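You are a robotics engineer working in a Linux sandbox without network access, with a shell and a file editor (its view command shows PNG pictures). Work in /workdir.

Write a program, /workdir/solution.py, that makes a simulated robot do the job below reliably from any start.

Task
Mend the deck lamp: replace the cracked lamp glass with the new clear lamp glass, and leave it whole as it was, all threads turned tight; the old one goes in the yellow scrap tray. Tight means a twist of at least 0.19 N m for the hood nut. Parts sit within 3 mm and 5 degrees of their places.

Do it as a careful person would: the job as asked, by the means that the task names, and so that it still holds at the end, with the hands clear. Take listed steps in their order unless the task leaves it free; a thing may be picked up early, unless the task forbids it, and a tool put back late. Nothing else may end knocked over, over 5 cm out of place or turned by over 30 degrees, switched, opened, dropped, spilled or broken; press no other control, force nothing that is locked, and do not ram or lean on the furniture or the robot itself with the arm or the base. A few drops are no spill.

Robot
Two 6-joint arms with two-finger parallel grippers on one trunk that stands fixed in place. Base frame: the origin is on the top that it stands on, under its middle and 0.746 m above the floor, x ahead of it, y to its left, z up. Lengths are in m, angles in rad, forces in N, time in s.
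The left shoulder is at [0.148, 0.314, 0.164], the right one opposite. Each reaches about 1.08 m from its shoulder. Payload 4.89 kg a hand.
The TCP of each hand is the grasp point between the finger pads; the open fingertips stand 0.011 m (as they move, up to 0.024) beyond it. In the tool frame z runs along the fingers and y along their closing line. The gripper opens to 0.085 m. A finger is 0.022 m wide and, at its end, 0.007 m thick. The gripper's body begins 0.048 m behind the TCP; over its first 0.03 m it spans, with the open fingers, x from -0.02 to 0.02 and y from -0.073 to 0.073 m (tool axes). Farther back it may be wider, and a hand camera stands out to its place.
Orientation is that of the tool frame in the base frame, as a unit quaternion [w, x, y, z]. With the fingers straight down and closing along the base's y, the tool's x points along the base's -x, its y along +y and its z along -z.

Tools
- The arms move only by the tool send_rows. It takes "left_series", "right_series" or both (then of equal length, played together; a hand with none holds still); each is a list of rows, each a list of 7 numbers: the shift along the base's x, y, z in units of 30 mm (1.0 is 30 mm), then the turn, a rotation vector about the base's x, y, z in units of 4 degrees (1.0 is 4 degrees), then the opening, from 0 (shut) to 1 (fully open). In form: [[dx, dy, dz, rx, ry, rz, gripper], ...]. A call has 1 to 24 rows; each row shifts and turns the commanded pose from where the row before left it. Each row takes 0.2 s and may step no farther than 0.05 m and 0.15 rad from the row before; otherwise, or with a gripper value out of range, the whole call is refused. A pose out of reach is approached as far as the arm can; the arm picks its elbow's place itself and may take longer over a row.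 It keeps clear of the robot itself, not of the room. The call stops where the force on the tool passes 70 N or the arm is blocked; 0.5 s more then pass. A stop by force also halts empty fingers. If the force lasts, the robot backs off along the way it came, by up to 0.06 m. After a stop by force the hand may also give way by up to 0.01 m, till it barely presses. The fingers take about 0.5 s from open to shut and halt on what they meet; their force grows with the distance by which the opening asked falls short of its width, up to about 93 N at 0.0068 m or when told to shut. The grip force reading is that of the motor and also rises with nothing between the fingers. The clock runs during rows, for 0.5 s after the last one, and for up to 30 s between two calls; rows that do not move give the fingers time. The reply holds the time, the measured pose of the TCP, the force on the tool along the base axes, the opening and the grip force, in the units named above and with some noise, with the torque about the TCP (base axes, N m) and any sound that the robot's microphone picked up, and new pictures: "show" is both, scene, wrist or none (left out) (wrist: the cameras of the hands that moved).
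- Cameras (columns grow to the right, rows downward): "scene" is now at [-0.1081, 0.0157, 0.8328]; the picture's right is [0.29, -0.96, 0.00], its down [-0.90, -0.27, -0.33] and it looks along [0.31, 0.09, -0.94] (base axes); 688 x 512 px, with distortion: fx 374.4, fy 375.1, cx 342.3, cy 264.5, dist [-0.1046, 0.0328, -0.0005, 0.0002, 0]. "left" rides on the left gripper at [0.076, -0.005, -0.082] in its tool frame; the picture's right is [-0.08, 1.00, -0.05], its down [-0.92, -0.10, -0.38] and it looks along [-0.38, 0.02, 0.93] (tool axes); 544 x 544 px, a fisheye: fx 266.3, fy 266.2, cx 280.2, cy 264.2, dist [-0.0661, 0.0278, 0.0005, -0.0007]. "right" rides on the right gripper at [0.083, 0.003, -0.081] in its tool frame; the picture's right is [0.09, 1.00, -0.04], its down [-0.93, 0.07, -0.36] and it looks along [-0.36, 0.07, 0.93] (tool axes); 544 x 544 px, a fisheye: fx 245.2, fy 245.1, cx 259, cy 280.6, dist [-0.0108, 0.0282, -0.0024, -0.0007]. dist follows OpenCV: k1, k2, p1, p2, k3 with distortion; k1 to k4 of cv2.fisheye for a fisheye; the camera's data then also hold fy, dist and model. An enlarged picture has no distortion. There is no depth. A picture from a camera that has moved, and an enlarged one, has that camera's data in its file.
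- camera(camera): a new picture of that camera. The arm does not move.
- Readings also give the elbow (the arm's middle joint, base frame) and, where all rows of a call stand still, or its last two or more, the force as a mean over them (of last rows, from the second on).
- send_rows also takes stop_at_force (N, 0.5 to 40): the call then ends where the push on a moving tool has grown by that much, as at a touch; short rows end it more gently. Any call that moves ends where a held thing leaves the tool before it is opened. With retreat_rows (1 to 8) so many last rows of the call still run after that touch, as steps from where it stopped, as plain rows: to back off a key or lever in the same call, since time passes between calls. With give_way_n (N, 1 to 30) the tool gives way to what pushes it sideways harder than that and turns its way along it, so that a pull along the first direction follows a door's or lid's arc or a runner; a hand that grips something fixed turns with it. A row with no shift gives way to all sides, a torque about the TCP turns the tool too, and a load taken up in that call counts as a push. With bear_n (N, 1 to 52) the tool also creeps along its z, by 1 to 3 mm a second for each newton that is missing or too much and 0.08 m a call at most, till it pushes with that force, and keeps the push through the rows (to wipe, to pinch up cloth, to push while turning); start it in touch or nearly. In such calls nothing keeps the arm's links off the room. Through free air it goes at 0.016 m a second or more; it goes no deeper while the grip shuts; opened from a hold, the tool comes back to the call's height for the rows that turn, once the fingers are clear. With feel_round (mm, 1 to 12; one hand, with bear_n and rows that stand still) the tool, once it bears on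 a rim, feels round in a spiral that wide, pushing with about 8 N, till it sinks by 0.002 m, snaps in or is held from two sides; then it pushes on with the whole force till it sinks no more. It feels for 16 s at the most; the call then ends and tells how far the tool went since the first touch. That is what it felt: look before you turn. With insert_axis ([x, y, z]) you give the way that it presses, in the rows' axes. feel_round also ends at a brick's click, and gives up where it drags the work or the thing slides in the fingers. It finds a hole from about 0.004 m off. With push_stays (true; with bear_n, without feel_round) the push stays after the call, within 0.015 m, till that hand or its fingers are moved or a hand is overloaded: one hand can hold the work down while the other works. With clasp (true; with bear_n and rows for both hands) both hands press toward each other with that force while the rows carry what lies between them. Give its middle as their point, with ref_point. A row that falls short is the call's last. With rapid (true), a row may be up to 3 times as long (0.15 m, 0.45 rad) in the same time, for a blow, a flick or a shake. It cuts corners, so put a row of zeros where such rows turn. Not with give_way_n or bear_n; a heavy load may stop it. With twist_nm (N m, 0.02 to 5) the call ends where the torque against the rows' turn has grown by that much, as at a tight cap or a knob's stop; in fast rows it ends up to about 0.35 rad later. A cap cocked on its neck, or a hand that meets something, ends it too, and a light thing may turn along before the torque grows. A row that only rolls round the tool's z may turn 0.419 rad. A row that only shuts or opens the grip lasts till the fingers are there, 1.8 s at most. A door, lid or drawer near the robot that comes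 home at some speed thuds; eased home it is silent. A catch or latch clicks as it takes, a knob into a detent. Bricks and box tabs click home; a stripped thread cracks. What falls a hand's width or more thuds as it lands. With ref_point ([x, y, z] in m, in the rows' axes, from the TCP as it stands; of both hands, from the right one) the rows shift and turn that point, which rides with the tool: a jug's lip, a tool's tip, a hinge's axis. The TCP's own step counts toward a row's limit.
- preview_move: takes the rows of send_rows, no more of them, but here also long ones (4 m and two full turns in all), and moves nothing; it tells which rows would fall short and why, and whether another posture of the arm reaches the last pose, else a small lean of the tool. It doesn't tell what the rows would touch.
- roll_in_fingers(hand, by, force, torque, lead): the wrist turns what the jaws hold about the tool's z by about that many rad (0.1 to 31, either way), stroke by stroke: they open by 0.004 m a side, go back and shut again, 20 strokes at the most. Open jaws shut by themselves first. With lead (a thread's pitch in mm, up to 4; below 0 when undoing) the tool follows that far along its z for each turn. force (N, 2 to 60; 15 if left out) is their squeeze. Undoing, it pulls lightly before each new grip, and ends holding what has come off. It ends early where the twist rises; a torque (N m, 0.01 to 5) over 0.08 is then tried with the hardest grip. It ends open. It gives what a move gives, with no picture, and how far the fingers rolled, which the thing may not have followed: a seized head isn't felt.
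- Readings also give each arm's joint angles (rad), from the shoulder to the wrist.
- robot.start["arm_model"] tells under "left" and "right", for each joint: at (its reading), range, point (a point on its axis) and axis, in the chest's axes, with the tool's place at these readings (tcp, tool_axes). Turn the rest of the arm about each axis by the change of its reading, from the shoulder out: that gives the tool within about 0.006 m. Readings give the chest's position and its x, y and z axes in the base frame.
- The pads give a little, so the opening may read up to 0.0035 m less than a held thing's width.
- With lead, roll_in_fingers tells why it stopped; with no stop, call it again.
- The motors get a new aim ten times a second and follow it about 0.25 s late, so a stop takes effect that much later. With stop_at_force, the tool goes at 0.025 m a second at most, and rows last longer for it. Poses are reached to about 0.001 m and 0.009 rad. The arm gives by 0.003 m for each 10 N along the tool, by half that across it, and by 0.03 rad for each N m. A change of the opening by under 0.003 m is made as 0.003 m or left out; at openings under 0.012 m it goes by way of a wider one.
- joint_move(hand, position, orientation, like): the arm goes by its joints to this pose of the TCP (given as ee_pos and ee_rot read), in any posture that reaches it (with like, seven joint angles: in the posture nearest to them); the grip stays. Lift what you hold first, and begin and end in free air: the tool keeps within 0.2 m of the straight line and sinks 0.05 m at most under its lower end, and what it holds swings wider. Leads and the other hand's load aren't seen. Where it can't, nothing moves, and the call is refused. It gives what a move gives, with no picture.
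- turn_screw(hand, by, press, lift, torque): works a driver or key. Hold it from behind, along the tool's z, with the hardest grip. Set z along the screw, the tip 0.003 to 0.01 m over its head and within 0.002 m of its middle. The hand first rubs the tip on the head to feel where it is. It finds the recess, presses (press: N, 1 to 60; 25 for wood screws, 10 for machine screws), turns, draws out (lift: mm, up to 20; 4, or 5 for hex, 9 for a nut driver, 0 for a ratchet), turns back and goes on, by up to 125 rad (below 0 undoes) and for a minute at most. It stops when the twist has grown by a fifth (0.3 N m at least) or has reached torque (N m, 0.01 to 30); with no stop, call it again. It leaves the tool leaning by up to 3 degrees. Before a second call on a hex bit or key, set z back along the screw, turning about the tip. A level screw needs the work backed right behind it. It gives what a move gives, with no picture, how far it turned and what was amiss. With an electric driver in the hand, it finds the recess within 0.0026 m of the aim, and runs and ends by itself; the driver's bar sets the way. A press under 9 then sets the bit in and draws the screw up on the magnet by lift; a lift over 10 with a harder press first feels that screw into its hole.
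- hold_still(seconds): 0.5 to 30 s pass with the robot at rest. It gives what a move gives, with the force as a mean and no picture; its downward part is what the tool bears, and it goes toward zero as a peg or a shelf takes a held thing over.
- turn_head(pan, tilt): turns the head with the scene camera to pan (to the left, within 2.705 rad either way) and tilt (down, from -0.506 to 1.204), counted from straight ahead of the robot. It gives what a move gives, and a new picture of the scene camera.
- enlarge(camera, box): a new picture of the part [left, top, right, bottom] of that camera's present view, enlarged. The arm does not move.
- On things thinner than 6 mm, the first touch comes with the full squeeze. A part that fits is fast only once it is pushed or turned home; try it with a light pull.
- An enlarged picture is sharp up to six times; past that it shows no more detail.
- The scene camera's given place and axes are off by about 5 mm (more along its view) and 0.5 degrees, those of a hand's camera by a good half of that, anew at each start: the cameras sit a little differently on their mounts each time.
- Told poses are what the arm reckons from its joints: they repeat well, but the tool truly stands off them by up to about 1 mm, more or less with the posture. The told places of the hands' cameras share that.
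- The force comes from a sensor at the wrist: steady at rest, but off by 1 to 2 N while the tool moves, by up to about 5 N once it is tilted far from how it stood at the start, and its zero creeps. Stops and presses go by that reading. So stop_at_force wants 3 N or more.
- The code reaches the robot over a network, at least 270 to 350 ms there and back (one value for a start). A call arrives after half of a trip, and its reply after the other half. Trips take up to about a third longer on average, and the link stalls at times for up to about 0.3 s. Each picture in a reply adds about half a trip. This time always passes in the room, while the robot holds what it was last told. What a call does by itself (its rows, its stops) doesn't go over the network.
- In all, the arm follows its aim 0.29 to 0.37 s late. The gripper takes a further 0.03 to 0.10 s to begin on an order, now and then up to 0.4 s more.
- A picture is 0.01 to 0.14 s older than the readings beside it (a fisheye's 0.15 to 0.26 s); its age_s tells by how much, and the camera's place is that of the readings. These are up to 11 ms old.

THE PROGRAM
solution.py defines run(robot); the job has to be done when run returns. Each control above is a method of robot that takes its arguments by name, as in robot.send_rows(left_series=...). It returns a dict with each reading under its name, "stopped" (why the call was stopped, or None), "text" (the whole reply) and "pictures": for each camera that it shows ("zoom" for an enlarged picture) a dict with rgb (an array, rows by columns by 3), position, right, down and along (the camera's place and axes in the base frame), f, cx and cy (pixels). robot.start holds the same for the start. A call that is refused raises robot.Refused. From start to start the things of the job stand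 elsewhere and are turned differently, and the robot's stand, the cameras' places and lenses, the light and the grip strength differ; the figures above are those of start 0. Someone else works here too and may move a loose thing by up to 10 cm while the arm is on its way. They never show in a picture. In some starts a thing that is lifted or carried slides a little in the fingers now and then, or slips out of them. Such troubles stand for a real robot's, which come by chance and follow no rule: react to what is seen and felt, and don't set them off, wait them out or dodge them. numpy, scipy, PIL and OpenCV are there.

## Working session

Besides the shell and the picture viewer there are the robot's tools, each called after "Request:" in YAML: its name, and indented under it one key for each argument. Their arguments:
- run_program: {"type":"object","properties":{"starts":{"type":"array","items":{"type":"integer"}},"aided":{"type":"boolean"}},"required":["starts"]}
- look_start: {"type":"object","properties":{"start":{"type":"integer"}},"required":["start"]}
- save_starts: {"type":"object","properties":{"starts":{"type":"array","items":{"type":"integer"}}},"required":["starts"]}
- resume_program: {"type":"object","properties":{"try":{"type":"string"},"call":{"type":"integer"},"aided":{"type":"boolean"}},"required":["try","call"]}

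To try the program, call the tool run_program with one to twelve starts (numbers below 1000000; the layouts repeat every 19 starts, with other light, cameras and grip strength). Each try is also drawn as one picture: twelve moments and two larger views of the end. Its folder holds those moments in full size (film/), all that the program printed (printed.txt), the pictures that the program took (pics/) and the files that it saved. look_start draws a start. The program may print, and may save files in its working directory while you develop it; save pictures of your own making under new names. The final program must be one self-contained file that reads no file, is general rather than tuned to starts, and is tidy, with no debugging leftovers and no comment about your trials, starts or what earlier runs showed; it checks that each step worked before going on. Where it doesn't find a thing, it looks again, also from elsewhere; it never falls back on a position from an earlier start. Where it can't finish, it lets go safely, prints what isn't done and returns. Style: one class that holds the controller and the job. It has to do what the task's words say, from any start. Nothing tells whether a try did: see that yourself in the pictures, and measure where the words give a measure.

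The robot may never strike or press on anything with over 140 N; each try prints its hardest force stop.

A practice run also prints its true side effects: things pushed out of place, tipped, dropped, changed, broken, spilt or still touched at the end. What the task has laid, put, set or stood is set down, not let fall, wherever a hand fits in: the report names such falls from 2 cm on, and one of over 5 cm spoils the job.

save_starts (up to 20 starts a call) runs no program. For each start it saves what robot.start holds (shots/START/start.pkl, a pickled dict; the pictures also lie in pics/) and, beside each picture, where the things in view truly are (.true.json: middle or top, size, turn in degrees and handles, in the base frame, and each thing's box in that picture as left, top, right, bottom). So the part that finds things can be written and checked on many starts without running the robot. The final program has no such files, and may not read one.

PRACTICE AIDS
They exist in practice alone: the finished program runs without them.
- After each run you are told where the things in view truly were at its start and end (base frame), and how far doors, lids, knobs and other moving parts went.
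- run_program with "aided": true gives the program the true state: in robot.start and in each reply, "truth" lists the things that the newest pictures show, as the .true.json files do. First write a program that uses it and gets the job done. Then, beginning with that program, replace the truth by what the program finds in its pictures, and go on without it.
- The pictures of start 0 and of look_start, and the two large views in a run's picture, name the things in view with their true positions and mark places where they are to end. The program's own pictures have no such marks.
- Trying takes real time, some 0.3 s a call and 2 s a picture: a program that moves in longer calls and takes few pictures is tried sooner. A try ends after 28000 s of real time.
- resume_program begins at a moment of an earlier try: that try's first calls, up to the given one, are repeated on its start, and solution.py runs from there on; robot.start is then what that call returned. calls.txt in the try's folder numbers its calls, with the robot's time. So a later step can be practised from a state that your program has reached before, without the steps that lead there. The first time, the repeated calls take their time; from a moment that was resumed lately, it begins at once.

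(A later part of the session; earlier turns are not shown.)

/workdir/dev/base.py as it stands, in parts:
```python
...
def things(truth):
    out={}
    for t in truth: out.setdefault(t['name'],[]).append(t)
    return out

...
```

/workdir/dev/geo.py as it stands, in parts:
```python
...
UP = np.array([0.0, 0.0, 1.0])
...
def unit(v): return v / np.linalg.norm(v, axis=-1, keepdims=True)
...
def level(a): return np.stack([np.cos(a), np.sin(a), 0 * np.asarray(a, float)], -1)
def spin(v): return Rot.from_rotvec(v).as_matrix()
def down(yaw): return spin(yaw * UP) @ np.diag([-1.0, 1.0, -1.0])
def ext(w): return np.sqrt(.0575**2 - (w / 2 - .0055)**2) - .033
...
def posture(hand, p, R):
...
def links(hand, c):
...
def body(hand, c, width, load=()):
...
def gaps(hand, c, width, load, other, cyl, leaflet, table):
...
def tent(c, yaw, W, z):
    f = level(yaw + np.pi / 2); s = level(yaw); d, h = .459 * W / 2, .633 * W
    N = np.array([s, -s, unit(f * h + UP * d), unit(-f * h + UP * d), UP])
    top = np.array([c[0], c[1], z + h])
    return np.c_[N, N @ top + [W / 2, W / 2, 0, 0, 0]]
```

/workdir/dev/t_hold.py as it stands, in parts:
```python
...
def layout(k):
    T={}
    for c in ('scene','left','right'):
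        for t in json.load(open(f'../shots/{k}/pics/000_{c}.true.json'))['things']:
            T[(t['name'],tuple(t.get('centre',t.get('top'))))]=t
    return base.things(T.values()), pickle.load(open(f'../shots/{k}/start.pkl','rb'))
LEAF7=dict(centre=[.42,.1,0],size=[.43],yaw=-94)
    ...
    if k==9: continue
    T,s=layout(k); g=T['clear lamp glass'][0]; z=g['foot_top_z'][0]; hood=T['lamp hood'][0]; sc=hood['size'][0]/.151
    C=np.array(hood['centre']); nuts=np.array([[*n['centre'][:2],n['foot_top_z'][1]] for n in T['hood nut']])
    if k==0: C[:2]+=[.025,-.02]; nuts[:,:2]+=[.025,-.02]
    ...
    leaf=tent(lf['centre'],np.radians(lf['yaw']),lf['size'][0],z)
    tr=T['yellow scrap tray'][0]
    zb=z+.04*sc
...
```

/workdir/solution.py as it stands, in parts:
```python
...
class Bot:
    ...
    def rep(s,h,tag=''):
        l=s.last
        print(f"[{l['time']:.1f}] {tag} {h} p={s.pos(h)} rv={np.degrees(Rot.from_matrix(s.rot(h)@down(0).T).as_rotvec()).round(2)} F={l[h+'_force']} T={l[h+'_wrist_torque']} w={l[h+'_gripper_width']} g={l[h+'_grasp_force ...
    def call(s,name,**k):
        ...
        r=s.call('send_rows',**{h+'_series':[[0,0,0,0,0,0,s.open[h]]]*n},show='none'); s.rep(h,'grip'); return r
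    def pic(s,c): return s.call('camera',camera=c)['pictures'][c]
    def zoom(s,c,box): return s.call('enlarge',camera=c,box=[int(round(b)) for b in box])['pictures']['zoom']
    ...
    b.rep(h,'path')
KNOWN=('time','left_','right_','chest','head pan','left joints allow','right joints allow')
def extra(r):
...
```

```bash
cd /workdir/dev; python3 - <<'E'
import pickle,json
for a,b in ((0,19),(0,38),(4,23),(4,42),(16,35),(13,32)):
    for k in (a,b):
        s=pickle.load(open(f'../shots/{k}/start.pkl','rb')); T=json.load(open(f'../shots/{k}/pics/000_scene.true.json'))['things']
        print(k,s['left_ee_pos'],s['right_ee_pos'],[(t['name'][:9],t.get('centre',t.get('top')),t['size'][0],t['yaw']) for t in T if t['name'] in('lamp hood','yellow scrap tray','clear lamp glass')])
E
cat > t_hold2.py <<'E'
from geo import *
import json,pickle,base,sys
np.set_printoptions(precision=3,suppress=True,linewidth=200)
def layout(k):
    T={}
    for c in ('scene','left','right'):
        for t in json.load(open(f'../shots/{k}/pics/000_{c}.true.json'))['things']:
            T[(t['name'],tuple(t.get('centre',t.get('top'))))]=t
    return base.things(T.values()), pickle.load(open(f'../shots/{k}/start.pkl','rb'))
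LEAF7=dict(centre=[.42,.1,0],size=[.43],yaw=-94)
H,W=sys.argv[1],sys.argv[2]; yaws=eval(sys.argv[3])
rng=np.random.default_rng(0)
for k in range(19):
    if k==9: continue
    T,s=layout(k); g=T['clear lamp glass'][0]; z=g['foot_top_z'][0]; hood=T['lamp hood'][0]; sc=hood['size'][0]/.151
    C=np.array(hood['centre']); nuts=np.array([[*n['centre'][:2],n['foot_top_z'][1]] for n in T['hood nut']])
    if k==0: C[:2]+=[.025,-.02]; nuts[:,:2]+=[.025,-.02]
    yaw=np.radians(hood['yaw']+90); lf=T.get('leaflet',[LEAF7])[0]
    leaf=tent(lf['centre'],np.radians(lf['yaw']),lf['size'][0],z)
    tr=T['yellow scrap tray'][0]
    zb=z+.04*sc
    cap=C+.052*sc*level(yaw)
    cyl=np.array([[*C[:2],.081*sc,zb],[*C[:2],.042*sc,z+.155*sc],[*C[:2],.021*sc,z+.193*sc],*[[*n[:2],.016*sc,n[2]] for n in nuts],[*cap[:2],.011,zb+.012],
       [*g['centre'][:2],.03*sc,z+.086*sc],[*tr['top'][:2],.11,z+.032],[0,0,.055,.03]])
    poses=[(n+[0,0,dz],down(yaw+np.radians(a))) for n in nuts for a in yaws for dz in (.01,.05)]
    cr=posture(W,np.array([p for p,R in poses]),np.array([R for p,R in poses]))
    P,r,ok=body(W,cr,.034); other=np.c_[P.reshape(-1,3),np.tile(r,len(P))]
    Dw=gaps(W,cr,.034,(),np.array([[9,9,9,.1]]),cyl,leaf,z); Dw[:,-4:,3:7]=1
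    def ev(X):
        az,tilt,roll=np.radians(X.T); o=level(az); zt=-np.sin(tilt)[:,None]*o-np.cos(tilt)[:,None]*UP
        x=unit(UP-zt*zt[:,2:]); R=np.stack([x,np.cross(zt,x),zt],-1)@spin(roll[:,None]*UP)
        c=posture(H,np.array([*C[:2],zb+.012])+.062*sc*o-zt*(ext(0)-.009),R)
        good=links(H,c)[2]&(tilt<1.25); c=c[good]
        D=gaps(H,c,0,(),other,cyl,leaf,z); D[:,-4:,2]=1; D[:,-4:,3:8]+=.025; D[:,:,2]+=.025;D[:,:,-3]+=.02
        return X[good],c,D,D.reshape(len(D),-1).min(1)
    X,c,D,m=ev(rng.uniform([0,20,0],[360,70,360],(1500,3)))
    for sd in (6,3):
        X=X[np.argsort(-m)[:15]]; X,c,D,m=ev(np.vstack([X,np.repeat(X,20,0)+rng.normal(size=(300,3))*[sd,sd,3*sd]]))
    i=m.argmax()
    print(k,'work ok',ok.all(),Dw.min().round(3),np.unravel_index(Dw.argmin(),Dw.shape)[1:],X[i].round(),m[i].round(3),np.unravel_index(D[i].argmin(),D[i].shape),np.degrees(links(H,c[i])[4]).round())
E
(python3 t_hold2.py left right "(42,66,90,114,138)"; python3 t_hold2.py right left "(-42,-66,-90,-114,-138)") | sed 's/np.int64//g'
```

```text
0 [0.3851, 0.5163, 0.3621] [0.5134, -0.2819, 0.2725] [('clear lam', [0.023, 0.291, 0.032], 0.053, -46.0), ('lamp hood', [0.023, 0.153, 0.136], 0.133, -83.0), ('yellow sc', [0.171, -0.118, -0.002], 0.134, -91.0)]
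19 [0.2891, 0.7653, 0.3051] [0.5133, -0.2819, 0.3046] [('clear lam', [0.023, 0.291, 0.032], 0.053, -46.0), ('lamp hood', [0.024, 0.153, 0.136], 0.133, -84.0), ('yellow sc', [0.171, -0.118, -0.002], 0.134, -91.0)]
0 [0.3851, 0.5163, 0.3621] [0.5134, -0.2819, 0.2725] [('clear lam', [0.023, 0.291, 0.032], 0.053, -46.0), ('lamp hood', [0.023, 0.153, 0.136], 0.133, -83.0), ('yellow sc', [0.171, -0.118, -0.002], 0.134, -91.0)]
38 [0.4026, 0.507, 0.3572] [0.5132, -0.2823, 0.273] [('clear lam', [0.023, 0.291, 0.032], 0.053, -46.0), ('lamp hood', [0.024, 0.154, 0.136], 0.133, -84.0), ('yellow sc', [0.171, -0.118, -0.002], 0.134, -91.0)]
4 [0.5133, 0.2812, 0.3242] [0.5604, 0.0288, 0.3242] [('clear lam', [0.187, 0.347, 0.041], 0.06, -91.0), ('lamp hood', [0.145, 0.147, 0.159], 0.151, -91.0), ('yellow sc', [0.142, -0.143, 0.003], 0.13, -91.0)]
23 [0.2665, 0.2823, 0.4176] [0.3866, 0.0339, 0.3198] [('clear lam', [0.187, 0.347, 0.041], 0.06, -91.0), ('lamp hood', [0.145, 0.147, 0.159], 0.151, -91.0), ('yellow sc', [0.142, -0.143, 0.003], 0.13, -91.0)]
4 [0.5133, 0.2812, 0.3242] [0.5604, 0.0288, 0.3242] [('clear lam', [0.187, 0.347, 0.041], 0.06, -91.0), ('lamp hood', [0.145, 0.147, 0.159], 0.151, -91.0), ('yellow sc', [0.142, -0.143, 0.003], 0.13, -91.0)]
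42 [0.5135, 0.2814, 0.2715] [0.3824, 0.0659, 0.4159] [('clear lam', [0.187, 0.347, 0.041], 0.06, -91.0), ('lamp hood', [0.145, 0.147, 0.159], 0.151, -91.0), ('yellow sc', [0.142, -0.143, 0.003], 0.13, -91.0)]
16 [0.3272, 0.2856, 0.1683] [0.3271, -0.2858, 0.168] [('clear lam', [0.213, 0.354, 0.032], 0.056, -76.0), ('lamp hood', [0.091, 0.142, 0.141], 0.139, -90.0), ('yellow sc', [0.184, -0.104, -0.003], 0.125, -82.0)]
35 [0.3277, 0.2859, 0.1686] [0.3274, -0.2861, 0.1683] [('clear lam', [0.213, 0.354, 0.032], 0.056, -76.0), ('lamp hood', [0.091, 0.142, 0.141], 0.139, -90.0), ('yellow sc', [0.184, -0.104, -0.003], 0.125, -82.0)]
13 [0.2664, 0.2824, 0.3909] [0.4679, 0.0817, 0.3132] [('clear lam', [0.186, 0.341, 0.036], 0.06, -92.0), ('lamp hood', [0.14, 0.142, 0.152], 0.149, -92.0), ('yellow sc', [0.131, -0.147, -0.003], 0.133, -92.0)]
32 [0.2625, 0.2865, 0.3669] [0.385, 0.05, 0.3811] [('clear lam', [0.186, 0.341, 0.036], 0.06, -92.0), ('lamp hood', [0.14, 0.142, 0.152], 0.149, -92.0), ('yellow sc', [0.131, -0.147, -0.003], 0.133, -92.0)]
0 work ok True -0.01 ((41), (1)) [145.  57. 155.] 0.02 ((26), (0)) [-121.   21.  161.  188.  147.  108.]
1 work ok True 0.001 ((47), (4)) [173.  59. 178.] 0.032 ((29), (0)) [-98.  17. 155. 170. 149.  94.]
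2 work ok True 0.0 ((47), (4)) [163.  58. 176.] 0.031 ((47), (3)) [-103.   19.  160.  185.  147.   86.]
3 work ok True 0.001 ((50), (4)) [148.  61. 202.] 0.03 ((50), (3)) [-98.  41. 157. 234. 144.  26.]
4 work ok True 0.002 ((50), (4)) [166.  61.   4.] 0.028 ((45), (14)) [-105.   18.  160.  176.  151.  -92.]
5 work ok True -0.0 ((50), (4)) [149.  51. 210.] 0.02 ((45), (1)) [-91.  27. 158. 217. 132.  16.]
6 work ok True 0.002 ((47), (4)) [163.  60. 173.] 0.03 ((29), (0)) [-107.   19.  160.  180.  150.   95.]
7 work ok True -0.001 ((47), (4)) [142.  51. 200.] 0.022 ((45), (1)) [-87.  32. 161. 232. 126.  15.]
8 work ok True 0.001 ((50), (4)) [ 30.  51. 161.] 0.026 ((50), (7)) [ -20.    8.  135.  105.   54. -124.]
10 work ok True -0.002 ((47), (4)) [ 25.  44. 161.] 0.021 ((46), (8)) [ -25.    8.  132.  108.   58. -121.]
11 work ok True 0.002 ((50), (4)) [141.  53. 216.] 0.024 ((50), (3)) [-86.  37. 160. 239. 126.  -3.]
12 work ok True -0.002 ((47), (4)) [165.  63.   3.] 0.025 ((29), (0)) [-107.   23.  160.  178.  153.  -88.]
13 work ok True 0.002 ((50), (4)) [165.  61. 169.] 0.03 ((41), (12)) [-106.   20.  160.  180.  151.  101.]
14 work ok True -0.001 ((50), (4)) [165.  58. 192.] 0.025 ((29), (0)) [-103.   22.  161.  186.  148.   73.]
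15 work ok True -0.001 ((50), (4)) [174.  71. 117.] 0.024 ((29), (0)) [-113.   17.  145.  122.  154. -163.]
16 work ok True -0.001 ((50), (4)) [154.  65.  75.] 0.024 ((33), (14)) [-117.   26.  161.  184.  155. -162.]
17 work ok True 0.002 ((50), (4)) [170.  59. 174.] 0.032 ((47), (3)) [-100.   18.  155.  172.  149.   97.]
18 work ok True 0.002 ((50), (4)) [164.  57. 181.] 0.032 ((50), (3)) [-102.   19.  159.  184.  147.   81.]
0 work ok True -0.002 ((47), (4)) [328.  62. 158.] 0.026 ((48), (9)) [  44.   24.  129.  129.   31. -139.]
1 work ok True 0.001 ((47), (4)) [309.  67.  94.] 0.027 ((47), (3)) [ 29.  24. 134. 136.  25. 160.]
2 work ok True 0.0 ((50), (4)) [315.  45. 202.] 0.015 ((30), (11)) [ 40.  17. 131. 142.  45. -76.]
3 work ok True 0.001 ((47), (4)) [318.  69. 313.] 0.031 ((47), (2)) [ 23.  19. 134. 105.  32. -10.]
4 work ok True 0.002 ((47), (4)) [324.  48. 194.] 0.026 ((50), (6)) [ 40.  22. 121. 127.  44. -97.]
5 work ok True -0.0 ((47), (4)) [297.  50. 301.] 0.011 ((48), (0)) [ 25.   8. 154. 160.  40.  29.]
6 work ok True 0.002 ((50), (4)) [311.  61. 302.] 0.026 ((47), (6)) [ 34.  23. 135. 146.  30.  19.]
7 work ok True -0.001 ((50), (4)) [306.  63. 297.] 0.024 ((50), (6)) [ 20.  13. 148. 132.  31.  -6.]
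8 work ok True 0.001 ((47), (4)) [316.  70. 307.] 0.03 ((47), (2)) [ 20.  18. 136. 104.  32. -18.]
10 work ok True -0.002 ((50), (4)) [299.  65. 266.] 0.013 ((50), (6)) [ 15.  12. 154. 139.  28. -35.]
11 work ok True 0.002 ((47), (4)) [303.  60. 296.] 0.02 ((50), (6)) [ 16.  10. 150. 133.  34.  -6.]
12 work ok True -0.002 ((50), (4)) [314.  71.  88.] 0.022 ((47), (6)) [ 35.  29. 130. 134.  21. 152.]
13 work ok True 0.002 ((47), (4)) [323.  45. 193.] 0.025 ((50), (3)) [ 41.  21. 123. 131.  46. -94.]
14 work ok True -0.001 ((47), (4)) [325.  55.  31.] 0.024 ((47), (6)) [ 39.  25. 122. 125.  38.  95.]
15 work ok True -0.001 ((47), (4)) [305.  56. 303.] 0.019 ((41), (0)) [ 40.  24. 140. 172.  34.  43.]
16 work ok True -0.001 ((47), (4)) [324.  59.  39.] 0.026 ((43), (9)) [ 41.  24. 127. 130.  34. 104.]
17 work ok True 0.002 ((47), (4)) [306.  60. 123.] 0.025 ((41), (11)) [  30.   22.  139.  151.   30. -158.]
18 work ok True 0.002 ((47), (4)) [307.  58. 128.] 0.025 ((50), (6)) [  32.   20.  140.  152.   32. -151.]
```

```bash
cd /workdir/dev/src; cat > 00_head.py <<'E'
"""Mends the deck lamp: nuts and hood off, cracked glass to the tray, clear glass in, hood and nuts on."""
import cv2
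import numpy as np
from scipy import ndimage
from scipy.optimize import least_squares
from scipy.sparse.csgraph import dijkstra
from scipy.spatial.distance import cdist
from scipy.spatial.transform import Rotation

UP = np.array([0.0, 0.0, 1.0])
DEG = np.pi / 180
SIDE = {"left": -1.0, "right": 1.0}
MAST = np.vstack([np.c_[np.linspace([-.015, 0, .1], [-.155, 0, .8], 28), np.full(28, .027)],
                  np.c_[np.linspace([-.12, 0, .085], [.04, 0, .085], 6), np.full(6, .038)],
                  [[-.13, 0, .87, .09]]])


def unit(v):
    return v / np.linalg.norm(v, axis=-1, keepdims=True)


def dot(a, b):
    return (a * b).sum(-1)


def level(angle):
    """The level unit vector at this angle from the base's x."""
    return np.stack([np.cos(angle), np.sin(angle), np.zeros_like(angle)], -1)


def spin(vector):
    return Rotation.from_rotvec(vector).as_matrix()


def down(yaw, lean=0.0):
    """Tool axes with the fingers down, turned by yaw and leaning about the closing line."""
    return spin(yaw * UP) @ np.diag([-1.0, 1.0, -1.0]) @ spin([0, lean, 0])


def tips(width):
    """How far the fingertips stand beyond the TCP at this opening."""
    return np.sqrt(.0575 ** 2 - (width / 2 - .0055) ** 2) - .033


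class LampJob:
E
cat > 10_arm.py <<'E'
    # ---------------------------------------------------------------- arm geometry

    @staticmethod
    def posture(hand, p, R):
        """Tool poses as (heading, wrist reach, wrist height, wrist pitch, wrist bend, roll)."""
        side, z = SIDE[hand], R[..., 2]
        w = p - .242 * z - [.06, -.42 * side, .164]
        with np.errstate(invalid="ignore"):
            heading = np.arctan2(w[..., 1], w[..., 0]) - side * np.arcsin(.134 / np.hypot(w[..., 0], w[..., 1]))
        u, n = level(heading), side * level(heading + np.pi / 2)
        pitch = np.arctan2(-dot(z, u), -z[..., 2])
        a = np.cos(pitch)[..., None] * u - np.sin(pitch)[..., None] * UP
        w = w - .1 * a
        roll = side * np.arctan2(dot(R[..., 0], np.cross(a, z)), -dot(R[..., 0], a))
        return np.stack([heading, dot(w, u), w[..., 2], pitch, np.arccos(np.clip(dot(z, n), -1, 1)), roll], -1)

    @staticmethod
    def links(hand, postures):
        """The tool's pose, whether the joints allow it, and the arm's links as rods."""
        side = SIDE[hand]
        heading, reach, height, pitch, bend, roll = (postures[..., i, None] for i in range(6))
        u, n = level(heading[..., 0]), side * level(heading[..., 0] + np.pi / 2)
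        with np.errstate(invalid="ignore"):
            fold = np.arccos((reach ** 2 + height ** 2 - .425 ** 2 - .392 ** 2) / (2 * .425 * .392))
        lean = np.arctan2(reach, height) - np.arctan2(.392 * np.sin(fold), .425 + .392 * np.cos(fold))
        shoulder = np.array([.06, -.42 * side, .164]) + 0 * u
        elbow = shoulder + .007 * n + .425 * (np.sin(lean) * u + np.cos(lean) * UP)
        wrist = shoulder + .007 * n + reach * u + height * UP
        a = np.cos(pitch) * u - np.sin(pitch) * UP
        flange = wrist + .127 * n + .1 * a
        z = np.cos(bend) * n - np.sin(bend) * (np.sin(pitch) * u + np.cos(pitch) * UP)
        x = np.sin(side * roll) * np.cross(a, z) - np.cos(roll) * a
        joints = np.concatenate([heading, lean, fold, lean + fold - pitch, bend, roll], -1)
        allowed = ((joints > [-2.9, -1.6, .3, -1.1, .4, -3.0]) & (joints < [2.9, 1.9, 2.82, 4.7, 2.74, 3.0])).all(-1)
        rods = [(shoulder - .1 * UP, shoulder + .02 * UP, .065, 3), (shoulder + .05 * n, shoulder + .158 * n, .06, 3),
                (shoulder + .138 * n, elbow + .131 * n, .053, 10), (elbow + .013 * n, elbow + .133 * n, .058, 3),
                (elbow, wrist, .043, 10), (wrist - .02 * n, wrist + .12 * n, .042, 4),
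                (flange - .11 * a, flange - .04 * a, .042, 2), (flange - .02 * z, flange + .135 * z, .042, 5)]
        return flange + .242 * z, np.stack([x, np.cross(z, x), z], -1), allowed, rods

    def balls(self, hand, postures, width=None, load=None):
        """The arm, the hand and its load as balls: centres, radii and whether the joints allow it."""
        p, R, allowed, rods = self.links(hand, postures)
        half = (self.width[hand] if width is None else width) / 2
        end = tips(2 * half)
        tool = [(0, 0, -.07, .032), (.081, 0, -.104, .03), (.05, 0, -.12, .025), (-.045, 0, -.09, .02), (-.045, 0, -.12, .02)]
        for y, z, r in ((.05, -.072, .024), (half / 2 + .035, -.048, .021), (half + .015, -.026, .018),
                        (half + .003, end - .027, .013), (half + .001, end - .009, .012)):
            tool += [(0, y, z, r), (0, -y, z, r)]
        tool = np.array(tool + list(self.load[hand] if load is None else load))
        centres = [np.linspace(a, b, count, axis=-2) for a, b, _, count in rods]
        centres.append(p[..., None, :] + np.einsum("...ij,kj->...ki", R, tool[:, :3]))
        radii = [np.full(count, r) for _, _, r, count in rods] + [tool[:, 3]]
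        return np.concatenate(centres, -2), np.concatenate(radii), allowed

    def gaps(self, hand, postures, width=None, load=None, skip=(), other=None):
        """Distances [posture, ball, obstacle]; the obstacles end with the pillars of the known things."""
        centres, radii, allowed = self.balls(hand, postures, width, load)
        flat = centres.reshape(-1, 3)
        if other is None:
            mate = "left" if hand == "right" else "right"
            other = np.column_stack(self.balls(mate, self.stance(mate))[:2])
        own = np.ones(centres.shape[:2])
        for first, near in ((29, slice(0, 16)), (40, slice(0, 30))):
            apart = np.linalg.norm(centres[:, first:, None] - centres[:, None, near], axis=-1) - radii[near]
            own[:, first:] = apart.min(-1)
        pillars = np.array([q for name, group in self.things.items() if name not in skip for q in group])
        beside, above = cdist(flat[:, :2], pillars[:, :2]) - pillars[:, 2], flat[:, 2:] - pillars[:, 3]
        found = np.column_stack([
            own.ravel(), (cdist(flat, other[:, :3]) - other[:, 3]).min(1), (cdist(flat, MAST[:, :3]) - MAST[:, 3]).min(1),
            (flat @ self.leaflet[:, :3].T - self.leaflet[:, 3]).max(1), flat @ self.walls[:, :3].T - self.walls[:, 3],
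            flat[:, 2] - self.table,
            np.hypot(np.maximum(beside, 0), np.maximum(above, 0)) + np.minimum(np.maximum(beside, above), 0)])
        found = found.reshape(*centres.shape[:2], -1) - radii[:, None]
        found[:, :3] = 1
        found[~allowed] = -1
        return found

    def room(self, hand, poses, **options):
        """The least clearance at each of these tool poses, with the table left out."""
        postures = self.posture(hand, np.array([p for p, _ in poses]), np.array([R for _, R in poses]))
        found = self.gaps(hand, postures, **options)
        found[:, 51:, 4 + len(self.walls)] = 1
        return found.min((1, 2))

    def between(self, hand, a, b, step):
        """Postures from a to b, such that nothing on the arm moves much more than a step at a time."""
        centres = self.balls(hand, np.linspace(a, b, 6))[0]
        longest = 5 * np.nan_to_num(np.linalg.norm(np.diff(centres, axis=0), axis=-1)).max()
        return np.linspace(a, b, int(longest / step) + 2)

    def route(self, hand, goal, margin=.018):
        """A short and low chain of postures to the goal that keeps clear of everything, or None."""
        ends = np.array([self.stance(hand), goal])
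        at_ends = self.gaps(hand, ends)
        if at_ends[1].min() < -.02:
            return None
        need = np.minimum(at_ends.min(0), margin) - .003
        upright = np.abs(ends[:, 3:5] - [0, np.pi / 2]).max() < .4
        scatter = np.array([.25, .08, .08, 0, 0, .3] if upright else [.35, .08, .1, .4, .3, .4])
        nodes = np.vstack([ends + [0, 0, rise, 0, 0, 0] for rise in (0, .02, .04, .07, .1, .14, .19, .25)])
        for count in (40, 120, 240):
            extra = ends[0] + self.random.uniform(-.1, 1.1, (count, 1)) * (ends[1] - ends[0])
            extra += self.random.normal(size=(count, 6)) * scatter + [0, 0, .05, 0, 0, 0]
            nodes = np.vstack([nodes, extra])
            nodes = nodes[(self.gaps(hand, nodes) >= need).all((1, 2))]
            p = self.links(hand, nodes)[0]
            cost = cdist(p, p) + .08 * cdist(nodes[:, [0, 3, 4, 5]], nodes[:, [0, 3, 4, 5]]) + .04
            if self.load[hand]:
                cost *= 1 + 4 * (p[:, None, 2] + p[None, :, 2])
            clear = set()
            for _ in range(400):
                before = dijkstra(cost, indices=1, return_predecessors=True)[1]
                if before[0] < 0:
                    break
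                chain = [0]
                while chain[-1] != 1:
                    chain.append(before[chain[-1]])
                for i, j in zip(chain, chain[1:]):
                    if (i, j) not in clear and (self.gaps(hand, self.between(hand, nodes[i], nodes[j], .018)) < need).any():
                        cost[i, j] = cost[j, i] = 0
                        break
                    clear.add((i, j))
                else:
                    return nodes[chain]
        return None

    # ---------------------------------------------------------------- motion

    def call(self, name, **arguments):
        reply = getattr(self.robot, name)(**arguments)
        if "right_ee_pos" in reply:
            self.now = reply
        return reply

    def pose(self, hand="right"):
        w, x, y, z = self.now[hand + "_ee_rot"]
        return np.array(self.now[hand + "_ee_pos"]), Rotation.from_quat([x, y, z, w]).as_matrix()

    def stance(self, hand):
        return self.posture(hand, *self.pose(hand))

    def force(self, hand="right"):
        return np.array(self.now.get(hand + "_mean force", self.now[hand + "_force"]))

    def row(self, hand="right", shift=(0, 0, 0), turn=(0, 0, 0), width=None):
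        """One row, from a shift in m, a turn in rad and the opening in m that is to be kept from then on."""
        if width is not None:
            self.width[hand] = float(np.clip(width, 0, .085))
        asked = self.width[hand] - self.squeeze[hand]
        return [*(float(v) / .03 for v in shift), *(float(v) / DEG / 4 for v in turn), max(asked, 0.0) / .085]

    def send(self, hand, rows, **options):
        """Plays rows; returns why they were stopped, or None."""
        for i in range(0, len(rows), 24):
            stopped = self.call("send_rows", **{hand + "_series": rows[i:i + 24]}, show="none", **options)["stopped"]
            if stopped:
                return stopped
        return None

    def shift(self, hand, by, turn=(0, 0, 0), step=.025, rest=0, **options):
        """A straight move by a shift and a turn."""
        by, turn = np.asarray(by, float), np.asarray(turn, float)
        count = int(max(np.linalg.norm(by) / step, np.linalg.norm(turn) / .12)) + 1
        return self.send(hand, [self.row(hand, by / count, turn / count)] * count + [self.row(hand)] * rest, **options)

    def line(self, hand, p, R=None, **options):
        """A straight move to a pose."""
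        here, axes = self.pose(hand)
        turn = np.zeros(3) if R is None else Rotation.from_matrix(R @ axes.T).as_rotvec()
        return self.shift(hand, p - here, turn, **options)

    def rows_along(self, hand, chain):
        rows = []
        for a, b in zip(chain, chain[1:]):
            postures = self.between(hand, a, b, .03 if self.load[hand] else .045)
            postures = np.linspace(a, b, max(len(postures), int(np.abs(b - a)[[0, 3, 4, 5]].max() / .12) + 2))
            p, R = self.links(hand, postures)[:2]
            turns = Rotation.from_matrix(R[1:] @ R[:-1].transpose(0, 2, 1)).as_rotvec()
            for by, turn in zip(np.diff(p, axis=0), turns):
                parts = int(max(np.linalg.norm(by) / .049, np.linalg.norm(turn) / .148)) + 1
                rows += [self.row(hand, by / parts, turn / parts)] * parts
            rows.append(self.row(hand))
        return rows[:-1]

    def travel(self, hand, p, R):
        """Goes to a pose by a clear route; returns False where a held thing left the fingers."""
        for _ in range(3):
            goal = self.posture(hand, p, R)
            chain = self.route(hand, goal)
            if chain is None:
                chain = self.route(hand, goal, .008)
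            if chain is None:
                raise RuntimeError(f"no clear way for the {hand} arm")
            stopped = self.send(hand, self.rows_along(hand, chain))
            if self.load[hand] and not self.holding():
                return False
            here, axes = self.pose(hand)
            if not stopped and np.linalg.norm(here - p) < .004 and np.abs(axes - R).max() < .03:
                return True
        raise RuntimeError(f"the {hand} arm did not get where it was sent")

    def settle(self, p, R, hand="right"):
        """Takes out what is left of the error at a pose in free air."""
        for _ in range(3):
            here, axes = self.pose(hand)
            if np.linalg.norm(here - p) < .0002 and np.abs(axes - R).max() < .003:
                break
            self.line(hand, p, R)

    def open(self, width, hand="right"):
        self.squeeze[hand], self.load[hand] = 0.0, []
        self.send(hand, [self.row(hand, width=width)])

    def holding(self):
        return abs(self.now["right_gripper_width"] - self.width["right"]) < .006 and self.now["right_grasp_force"] > 5

E
cat > ../x1.py <<'E'
    def __init__(self, robot):
        self.robot, self.now = robot, robot.start
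        self.random = np.random.default_rng(0)
        self.width = {h: self.now[h + "_gripper_width"] for h in SIDE}
        self.squeeze = {h: 0.0 for h in SIDE}
        self.load = {h: [] for h in SIDE}
        self.table = -.004
        self.things = {"mast": [(0, 0, .055, .03)]}
        self.leaflet = np.array([[0, 0, 1, .29], [-1, 0, 0, -.27]])
        self.walls = np.array([[0, -1, 0, -.82]])

    def log(self, tag, h='right'):
        l=self.now; p,R=self.pose(h)
        print(f"[{l['time']:.1f}] {tag} {h} p={p.round(4)} yaw={np.degrees(np.arctan2(-R[1,0],-R[0,0])):.1f} F={self.force(h)} T={l[h+'_wrist_torque']} w={l[h+'_gripper_width']} g={l[h+'_grasp_force']} stop={l['stopped']}")
        for t in l['text'].split('\n'):
            if not t.startswith(('time','left_','right_','chest','head pan','left joints allow','right joints allow')): print('   >>',t)

    def tent(self,c,yaw,W):
        f = level(yaw + np.pi / 2); s = level(yaw); d, h = .459 * W / 2, .633 * W
        N = np.array([s, -s, unit(f * h + UP * d), unit(-f * h + UP * d), UP])
        self.leaflet=np.c_[N, N @ np.array([c[0], c[1], self.table + h]) + [W / 2, W / 2, 0, 0, 0]]

    def truth(self,cam='scene'):
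        r=self.call('camera',camera=cam); T={}
        for t in r['truth']: T.setdefault(t['name'],[]).append(t)
        print('     truth',' | '.join(f"{t['name']} {t.get('centre')} y{t['yaw']} t{t.get('tilt')}" for t in r['truth'] if 'leaf' not in t['name'] and 'tray' not in t['name']))
        self.pic=r['pictures'][cam]
        return T

    def zoom(self,X,half,cam='right'):
        u,v=project(self.pic,X); H,W=self.pic['rgb'].shape[:2]
        u=np.clip(u,half,W-half); v=np.clip(v,half,H-half)
        return self.call('enlarge',camera=cam,box=[int(round(b)) for b in (u-half,v-half,u+half,v+half)])['pictures']['zoom']

    def raise_arms(self):
        for hand in SIDE:
            a=self.stance(hand); b=a.copy(); b[2]=max(a[2],.48); c=b.copy(); c[1:3]=.15,.67
            chain=[a,b,c]
            if hand=='right': chain.append(np.array([0,.2,.62,0,np.pi/2,0]))
            self.send(hand,self.rows_along(hand,chain)); self.log('raised',hand)

    def park(self):
        self.travel('left',*self.links('left',np.array([-2.3,.15,.67,0,np.pi/2,0]))[:2]); self.log('parked','left')

    def model(self,T):
        hood=T['lamp hood'][0]; s=self.s=hood['size'][0]/.151
        self.nuts=sorted([np.array([*n['centre'][:2],n['foot_top_z'][1]]) for n in T['hood nut']],key=lambda n:n[1])
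        self.table=z=self.nuts[0][2]-.158*s
        self.C=C=np.array([*hood['centre'][:2],z]); self.yaw=np.radians(hood['yaw']+90)
        cap=C+.052*s*level(self.yaw)
        self.things.update(base=[(*C[:2],.081*s,z+.04*s)],cap=[(*cap[:2],.011,z+.052*s)],hood=[(*C[:2],.042*s,z+.155*s),(*C[:2],.021*s,z+.193*s)],
            nut0=[(*self.nuts[0][:2],.016*s,self.nuts[0][2])],nut1=[(*self.nuts[1][:2],.016*s,self.nuts[1][2])])
        if 'clear lamp glass' in T: g=T['clear lamp glass'][0]; self.things['clear']=[(*g['centre'][:2],.03*s,z+.086*s)]
        if 'leaflet' in T: lf=T['leaflet'][0]; self.tent(lf['centre'],np.radians(lf['yaw']),lf['size'][0])
        if 'yellow scrap tray' in T: self.tray=T['yellow scrap tray'][0]; self.things['tray']=[(*self.tray['top'][:2],.11,z+.032)]

    def hold(self):
        s=self.s
        poses=[(n+[0,0,dz],down(self.yaw+a*DEG)) for n in self.nuts for a in (42,66,90,114,138) for dz in (.01,.05)]
        P,r,_=self.balls('right',self.posture('right',np.array([p for p,_ in poses]),np.array([R for _,R in poses])),.034,[])
        other=np.c_[P.reshape(-1,3),np.tile(r,len(P))]
        def ev(X):
            az,tilt,roll=X.T*DEG; o=level(az); z=-np.sin(tilt)[:,None]*o-np.cos(tilt)[:,None]*UP
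            x=unit(UP-z*z[:,2:]); R=np.stack([x,np.cross(z,x),z],-1)@spin(roll[:,None]*UP)
            p=self.C+(.04*s+.012)*UP+.062*s*o-z*(tips(0)-.009)
            c=self.posture('left',p,R); good=self.links('left',c)[2]&(tilt<1.15); 
            D=self.gaps('left',c[good],0,other=other); k=5+len(self.walls)
            D[:,-4:,k+1]=1; D[:,-4:,k+2:]+=.02; D[:,:,k+1]+=.02; D[:,:,k-1]+=.02
            return X[good],p[good],R[good],D.min((1,2))
        X,p,R,m=ev(self.random.uniform([120,30,0],[200,65,360],(500,3)))
        for sd in (5,2):
            X=X[np.argsort(-m)[:10]]; X,p,R,m=ev(np.vstack([X,np.repeat(X,15,0)+self.random.normal(size=(150,3))*[sd,sd,3*sd]]))
        i=m.argmax(); print('hold',X[i],m[i]); p,R=p[i],R[i]
        self.open(0,'left')
        self.travel('left',p+.012*UP,R); self.log('prehold','left')
        self.shift('left',[0,0,0],rest=3); f0=self.force('left'); self.log('zero','left')
        self.shift('left',-.03*UP,step=.002,stop_at_force=4); self.log('touch','left'); print('   planned',p)
        for _ in range(3):
            self.shift('left',[0,0,0],rest=3); d=np.array([0,0,15])-(self.force('left')-f0); self.log('press','left')
            if abs(d[2])<2: break
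            z=R[:,2]; d[:2]=0; self.shift('left',-(d*.00015+z*(z@d)*.00015))

    def job(self):
        self.raise_arms()
        self.model(self.truth())
        self.park()
        self.model(self.truth())
        self.hold()
        self.truth('scene'); self.zoom(self.C+.05*UP,70,'scene'); self.truth('left')
        self.open(.05)
        for n in self.nuts:
            self.travel('right',n+.04*UP,down(self.yaw+np.pi/2)); self.log('hover')
            self.truth('right'); self.zoom(n,45)
            for a in (-48,96,-48):
                self.shift('right',[0,0,0],a*DEG*UP); self.log('yaw')
            self.truth('scene')

def run(robot):
    LampJob(robot).job()
E
cd ..; cat > dbg.py <<'E'

np.set_printoptions(precision=4, suppress=True, linewidth=170)
def cam_R(p): return np.array([p['right'],p['down'],p['along']],float)
def project(p, X):
    X=np.asarray(X,float); c=(X-np.asarray(p['position']))@cam_R(p).T
    x,y,z=c[...,0],c[...,1],c[...,2]
    m=p.get('model'); fy=p.get('fy',p['f'])
    if m=='fisheye':
        r=np.hypot(x,y)+1e-12; t=np.arctan2(r,z); k=p['dist']
        d=t*(1+k[0]*t**2+k[1]*t**4+k[2]*t**6+k[3]*t**8); u,v=x*d/r,y*d/r
    else:
        u,v=x/z,y/z
        if m:
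            k=p['dist']; r2=u*u+v*v; g=1+k[0]*r2+k[1]*r2**2+k[4]*r2**3
            u,v=u*g+2*k[2]*u*v+k[3]*(r2+2*u*u), v*g+k[2]*(r2+2*v*v)+2*k[3]*u*v
    return np.stack([p['f']*u+p['cx'],fy*v+p['cy']],-1)
E
cat src/00_head.py src/10_arm.py x1.py dbg.py > ../solution.py; python3 -c "import ast;ast.parse(open('/workdir/solution.py').read())"; cat last.sh
```

```text
cat $(ls -d /workdir/runs/* | tail -1)/printed.txt | sed 's/ q=.*stop/ stop/; s/clear lamp glass[^|]*|//; s/| cracked.*//'
```

Request:
run_program:
  starts: [6,11]
  aided: true

```text
start 6: the program crashed; ended at 0 s after 1 calls; force stops 0; side effects: none; picture: runs/012_start6/film.png
truly, at the start (base frame, m): clear lamp glass middle [0.172, 0.339, 0.04], turned -89.0 degrees; lamp hood middle [0.134, 0.138, 0.158], turned -89.0 degrees; hood nut middle [0.133, 0.201, 0.147], turned -89.0 degrees; hood nut middle [0.135, 0.076, 0.147], turned -89.0 degrees; cracked lamp glass middle [0.134, 0.138, 0.089], turned -89.0 degrees; yellow scrap tray top [0.138, -0.152, 0.0], turned -89.0 degrees; leaflet middle [0.433, 0.142, 0.13], turned -89.0 degrees; deck lamp middle [0.134, 0.138, 0.075], turned -89.0 degrees
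truly, at the end (base frame, m): clear lamp glass middle [0.172, 0.339, 0.04], turned -89.0 degrees; lamp hood middle [0.134, 0.138, 0.158], turned -89.0 degrees; hood nut middle [0.133, 0.201, 0.147], turned -89.0 degrees; hood nut middle [0.135, 0.076, 0.147], turned -89.0 degrees; cracked lamp glass middle [0.134, 0.138, 0.089], turned -89.0 degrees; yellow scrap tray top [0.138, -0.152, 0.0], turned -89.0 degrees; leaflet middle [0.433, 0.142, 0.13], turned -89.0 degrees; deck lamp middle [0.134, 0.138, 0.075], turned -89.0 degrees
Traceback (most recent call last):
  File "solution.py", line 361, in run
    LampJob(robot).job()
    ~~~~~~~~~~~~~~~~~~^^
  File "solution.py", line 346, in job
    self.raise_arms()
    ~~~~~~~~~~~~~~~^^
  File "solution.py", line 302, in raise_arms
    self.send(hand,self.rows_along(hand,chain)); self.log('raised',hand)
    ~~~~~~~~~^^^^^^^^^^^^^^^^^^^^^^^^^^^^^^^^^^
  File "solution.py", line 201, in send
    stopped = self.call("send_rows", **{hand + "_series": rows[i:i + 24]}, show="none", **options)["stopped"]
              ~~~~~~~~~^^^^^^^^^^^^^^^^^^^^^^^^^^^^^^^^^^^^^^^^^^^^^^^^^^^^^^^^^^^^^^^^^^^^^^^^^^^
  File "solution.py", line 176, in call
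    reply = getattr(self.robot, name)(**arguments)
Refused: 1.0023529411764704 is not a number from 0 to 1

start 11: the program crashed; ended at 0 s after 1 calls; force stops 0; side effects: none; picture: runs/012_start11/film.png
truly, at the start (base frame, m): clear lamp glass middle [0.199, 0.217, 0.032], turned -83.0 degrees; lamp hood middle [0.15, 0.027, 0.144], turned -93.0 degrees; hood nut middle [0.153, 0.087, 0.134], turned -93.0 degrees; hood nut middle [0.147, -0.033, 0.134], turned -93.0 degrees; cracked lamp glass middle [0.15, 0.027, 0.079], turned -93.0 degrees; yellow scrap tray top [0.115, -0.228, -0.006], turned -118.0 degrees; leaflet middle [0.386, 0.059, 0.125], turned -87.0 degrees
truly, at the end (base frame, m): clear lamp glass middle [0.199, 0.217, 0.032], turned -83.0 degrees; lamp hood middle [0.15, 0.027, 0.144], turned -93.0 degrees; hood nut middle [0.153, 0.087, 0.134], turned -93.0 degrees; hood nut middle [0.147, -0.033, 0.134], turned -93.0 degrees; cracked lamp glass middle [0.15, 0.027, 0.079], turned -93.0 degrees; yellow scrap tray top [0.115, -0.228, -0.006], turned -118.0 degrees; leaflet middle [0.386, 0.059, 0.125], turned -87.0 degrees
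Traceback (most recent call last):
  File "solution.py", line 361, in run
    LampJob(robot).job()
    ~~~~~~~~~~~~~~~~~~^^
  File "solution.py", line 346, in job
    self.raise_arms()
    ~~~~~~~~~~~~~~~^^
  File "solution.py", line 302, in raise_arms
    self.send(hand,self.rows_along(hand,chain)); self.log('raised',hand)
    ~~~~~~~~~^^^^^^^^^^^^^^^^^^^^^^^^^^^^^^^^^^
  File "solution.py", line 201, in send
    stopped = self.call("send_rows", **{hand + "_series": rows[i:i + 24]}, show="none", **options)["stopped"]
              ~~~~~~~~~^^^^^^^^^^^^^^^^^^^^^^^^^^^^^^^^^^^^^^^^^^^^^^^^^^^^^^^^^^^^^^^^^^^^^^^^^^^
  File "solution.py", line 176, in call
    reply = getattr(self.robot, name)(**arguments)
Refused: 1.0023529411764704 is not a number from 0 to 1
```

```bash
cd /workdir/dev; sed -i 's/max(asked, 0.0) \/ .085\]/float(np.clip(asked \/ .085, 0, 1))]/' src/10_arm.py; cat src/00_head.py src/10_arm.py x1.py dbg.py > ../solution.py
```

```text
(no output)
```

Request:
run_program:
  starts: [6,11]
  aided: true

```text
start 6: the program ran to its end; ended at 70 s after 34 calls; force stops 0; side effects: none; picture: runs/013_start6/film.png
truly, at the start (base frame, m): clear lamp glass middle [0.172, 0.339, 0.04], turned -89.0 degrees; lamp hood middle [0.134, 0.138, 0.158], turned -89.0 degrees; hood nut middle [0.133, 0.201, 0.147], turned -89.0 degrees; hood nut middle [0.135, 0.076, 0.147], turned -89.0 degrees; cracked lamp glass middle [0.134, 0.138, 0.089], turned -89.0 degrees; yellow scrap tray top [0.138, -0.152, 0.0], turned -89.0 degrees; leaflet middle [0.433, 0.142, 0.13], turned -89.0 degrees; deck lamp middle [0.134, 0.138, 0.075], turned -89.0 degrees
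truly, at the end (base frame, m): clear lamp glass middle [0.172, 0.339, 0.04], turned -89.0 degrees; lamp hood middle [0.134, 0.138, 0.158], turned -89.0 degrees; hood nut middle [0.133, 0.201, 0.147], turned -89.0 degrees; hood nut middle [0.135, 0.076, 0.147], turned -89.0 degrees; cracked lamp glass middle [0.134, 0.138, 0.089], turned -89.0 degrees; yellow scrap tray top [0.138, -0.152, 0.0], turned -89.0 degrees; deck lamp middle [0.134, 0.138, 0.075], turned -89.0 degrees; leaflet middle [0.433, 0.142, 0.13], turned -89.0 degrees; scrap tray middle [0.138, -0.152, 0.012], turned -89.0 degrees
.135, 0.076, 0.147] y-89.0 t0 | cracked lamp glass [0.134, 0.138, 0.089] y-89.0 t0 | deck lamp [0.134, 0.138, 0.075] y-89.0 t0
     truth clear lamp glass [0.172, 0.339, 0.04] y-89.0 t0 | lamp hood [0.134, 0.138, 0.158] y-89.0 t0 | hood nut [0.133, 0.201, 0.147] y-89.0 t0 | hood nut [0.135, 0.076, 0.147] y-89.0 t0 | cracked lamp glass [0.134, 0.138, 0.089] y-89.0 t0 | deck lamp [0.134, 0.138, 0.075] y-89.0 t0
[47.0] hover right p=[0.1352 0.0762 0.1932] yaw=90.9 F=[ 0.  -0.2  0.5] T=[0.04, -0.02, 0.0] w=0.0504 g=0.1 stop=None
     truth clear lamp glass [0.172, 0.339, 0.04] y-89.0 t0 | lamp hood [0.134, 0.138, 0.158] y-89.0 t0 | hood nut [0.133, 0.201, 0.147] y-89.0 t0 | hood nut [0.135, 0.076, 0.147] y-89.0 t0 | cracked lamp glass [0.134, 0.138, 0.089] y-89.0 t0 | deck lamp [0.134, 0.138, 0.075] y-89.0 t0
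[50.4] yaw right p=[0.1354 0.0762 0.1932] yaw=42.9 F=[-0.2 -0.5  0. ] T=[0.08, -0.06, -0.02] w=0.0504 g=0.1 stop=None
[54.3] yaw right p=[0.1355 0.0762 0.193 ] yaw=139.0 F=[ 0.3 -0.1  0.2] T=[0.02, 0.02, -0.01] w=0.0504 g=0.0 stop=None
[56.7] yaw right p=[0.1356 0.0762 0.1935] yaw=91.0 F=[ 0.3 -0.5 -0.5] T=[0.09, 0.03, -0.01] w=0.0504 g=0.0 stop=None
     truth clear lamp glass [0.172, 0.339, 0.04] y-89.0 t0 | lamp hood [0.134, 0.138, 0.158] y-89.0 t0 | hood nut [0.133, 0.201, 0.147] y-89.0 t0 | hood nut [0.135, 0.076, 0.147] y-89.0 t0 | cracked lamp glass [0.134, 0.138, 0.089] y-89.0 t0 | deck lamp [0.134, 0.138, 0.075] y-89.0 t0
[59.9] hover right p=[0.1324 0.2014 0.1935] yaw=91.1 F=[-0.3  0.1  0.2] T=[0.01, -0.05, 0.01] w=0.0504 g=0.1 stop=None
     truth clear lamp glass [0.172, 0.339, 0.04] y-89.0 t0 | lamp hood [0.134, 0.138, 0.158] y-89.0 t0 | hood nut [0.133, 0.201, 0.147] y-89.0 t0 | hood nut [0.135, 0.076, 0.147] y-89.0 t0 | cracked lamp glass [0.134, 0.138, 0.089] y-89.0 t0 | deck lamp [0.134, 0.138, 0.075] y-89.0 t0
[63.3] yaw right p=[0.1324 0.2012 0.1934] yaw=43.1 F=[ 0.4 -0.2  0.2] T=[0.04, 0.05, 0.01] w=0.0504 g=0.0 stop=None
[67.1] yaw right p=[0.1325 0.2013 0.1938] yaw=139.1 F=[-0.3 -0.5  0.2] T=[0.09, -0.07, -0.01] w=0.0504 g=0.1 stop=None
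[69.6] yaw right p=[0.1325 0.2013 0.1937] yaw=91.1 F=[-0.1 -0.3 -0.3] T=[0.04, -0.04, -0.02] w=0.0504 g=0.0 stop=None
     truth clear lamp glass [0.172, 0.339, 0.04] y-89.0 t0 | lamp hood [0.134, 0.138, 0.158] y-89.0 t0 | hood nut [0.133, 0.201, 0.147] y-89.0 t0 | hood nut [0.135, 0.076, 0.147] y-89.0 t0 | cracked lamp glass [0.134, 0.138, 0.089] y-89.0 t0 | deck lamp [0.134, 0.138, 0.075] y-89.0 t0

start 11: the program crashed; ended at 27 s after 10 calls; force stops 0; side effects: none; picture: runs/013_start11/film.png
truly, at the start (base frame, m): clear lamp glass middle [0.199, 0.217, 0.032], turned -83.0 degrees; lamp hood middle [0.15, 0.027, 0.144], turned -93.0 degrees; hood nut middle [0.153, 0.087, 0.134], turned -93.0 degrees; hood nut middle [0.147, -0.033, 0.134], turned -93.0 degrees; cracked lamp glass middle [0.15, 0.027, 0.079], turned -93.0 degrees; yellow scrap tray top [0.115, -0.228, -0.006], turned -118.0 degrees; leaflet middle [0.386, 0.059, 0.125], turned -87.0 degrees
truly, at the end (base frame, m): clear lamp glass middle [0.199, 0.217, 0.032], turned -83.0 degrees; lamp hood middle [0.15, 0.027, 0.144], turned -93.0 degrees; hood nut middle [0.153, 0.087, 0.134], turned -93.0 degrees; hood nut middle [0.147, -0.033, 0.134], turned -93.0 degrees; cracked lamp glass middle [0.15, 0.027, 0.079], turned -93.0 degrees; yellow scrap tray top [0.115, -0.228, -0.006], turned -118.0 degrees; deck lamp middle [0.15, 0.027, 0.065], turned -93.0 degrees; scrap tray middle [0.115, -0.228, 0.004], turned -118.0 degrees; leaflet middle [0.386, 0.059, 0.125], turned -87.0 degrees
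[2.5] raised left p=[0.3073 0.2817 0.5917] yaw=-0.0 F=[-0.2 -0.2 -0.4] T=[0.03, -0.02, 0.0] w=0.0852 g=0.1 stop=None
[6.5] raised right p=[ 0.3594 -0.2862  0.542 ] yaw=0.0 F=[-0.6  0.6  0.9] T=[-0.08, -0.07, -0.01] w=0.0852 g=0.1 stop=None
     truth clear lamp glass [0.199, 0.217, 0.032] y-83.0 t0 | lamp hood [0.15, 0.027, 0.144] y-93.0 t0 | hood nut [0.153, 0.087, 0.134] y-93.0 t0 | hood nut [0.147, -0.033, 0.134] y-93.0 t0 | cracked lamp glass [0.15, 0.027, 0.079] y-93.0 t0
[12.2] parked left p=[-0.2067  0.3232  0.5921] yaw=-132.0 F=[-0.6 -0.2  0.1] T=[0.03, -0.09, 0.0] w=0.0852 g=0.1 stop=None
     truth clear lamp glass [0.199, 0.217, 0.032] y-83.0 t0 | lamp hood [0.15, 0.027, 0.144] y-93.0 t0 | hood nut [0.153, 0.087, 0.134] y-93.0 t0 | hood nut [0.147, -0.033, 0.134] y-93.0 t0 | cracked lamp glass [0.15, 0.027, 0.079] y-93.0 t0
hold [140.706   52.9141 214.7007] 0.025749159248191263
Traceback (most recent call last):
  File "solution.py", line 361, in run
    LampJob(robot).job()
    ~~~~~~~~~~~~~~~~~~^^
  File "solution.py", line 350, in job
    self.hold()
    ~~~~~~~~~^^
  File "solution.py", line 337, in hold
    self.travel('left',p+.012*UP,R); self.log('prehold','left')
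    ~~~~~~~~~~~^^^^^^^^^^^^^^^^^^^^
  File "solution.py", line 246, in travel
    raise RuntimeError(f"the {hand} arm did not get where it was sent")
RuntimeError: the left arm did not get where it was sent
```

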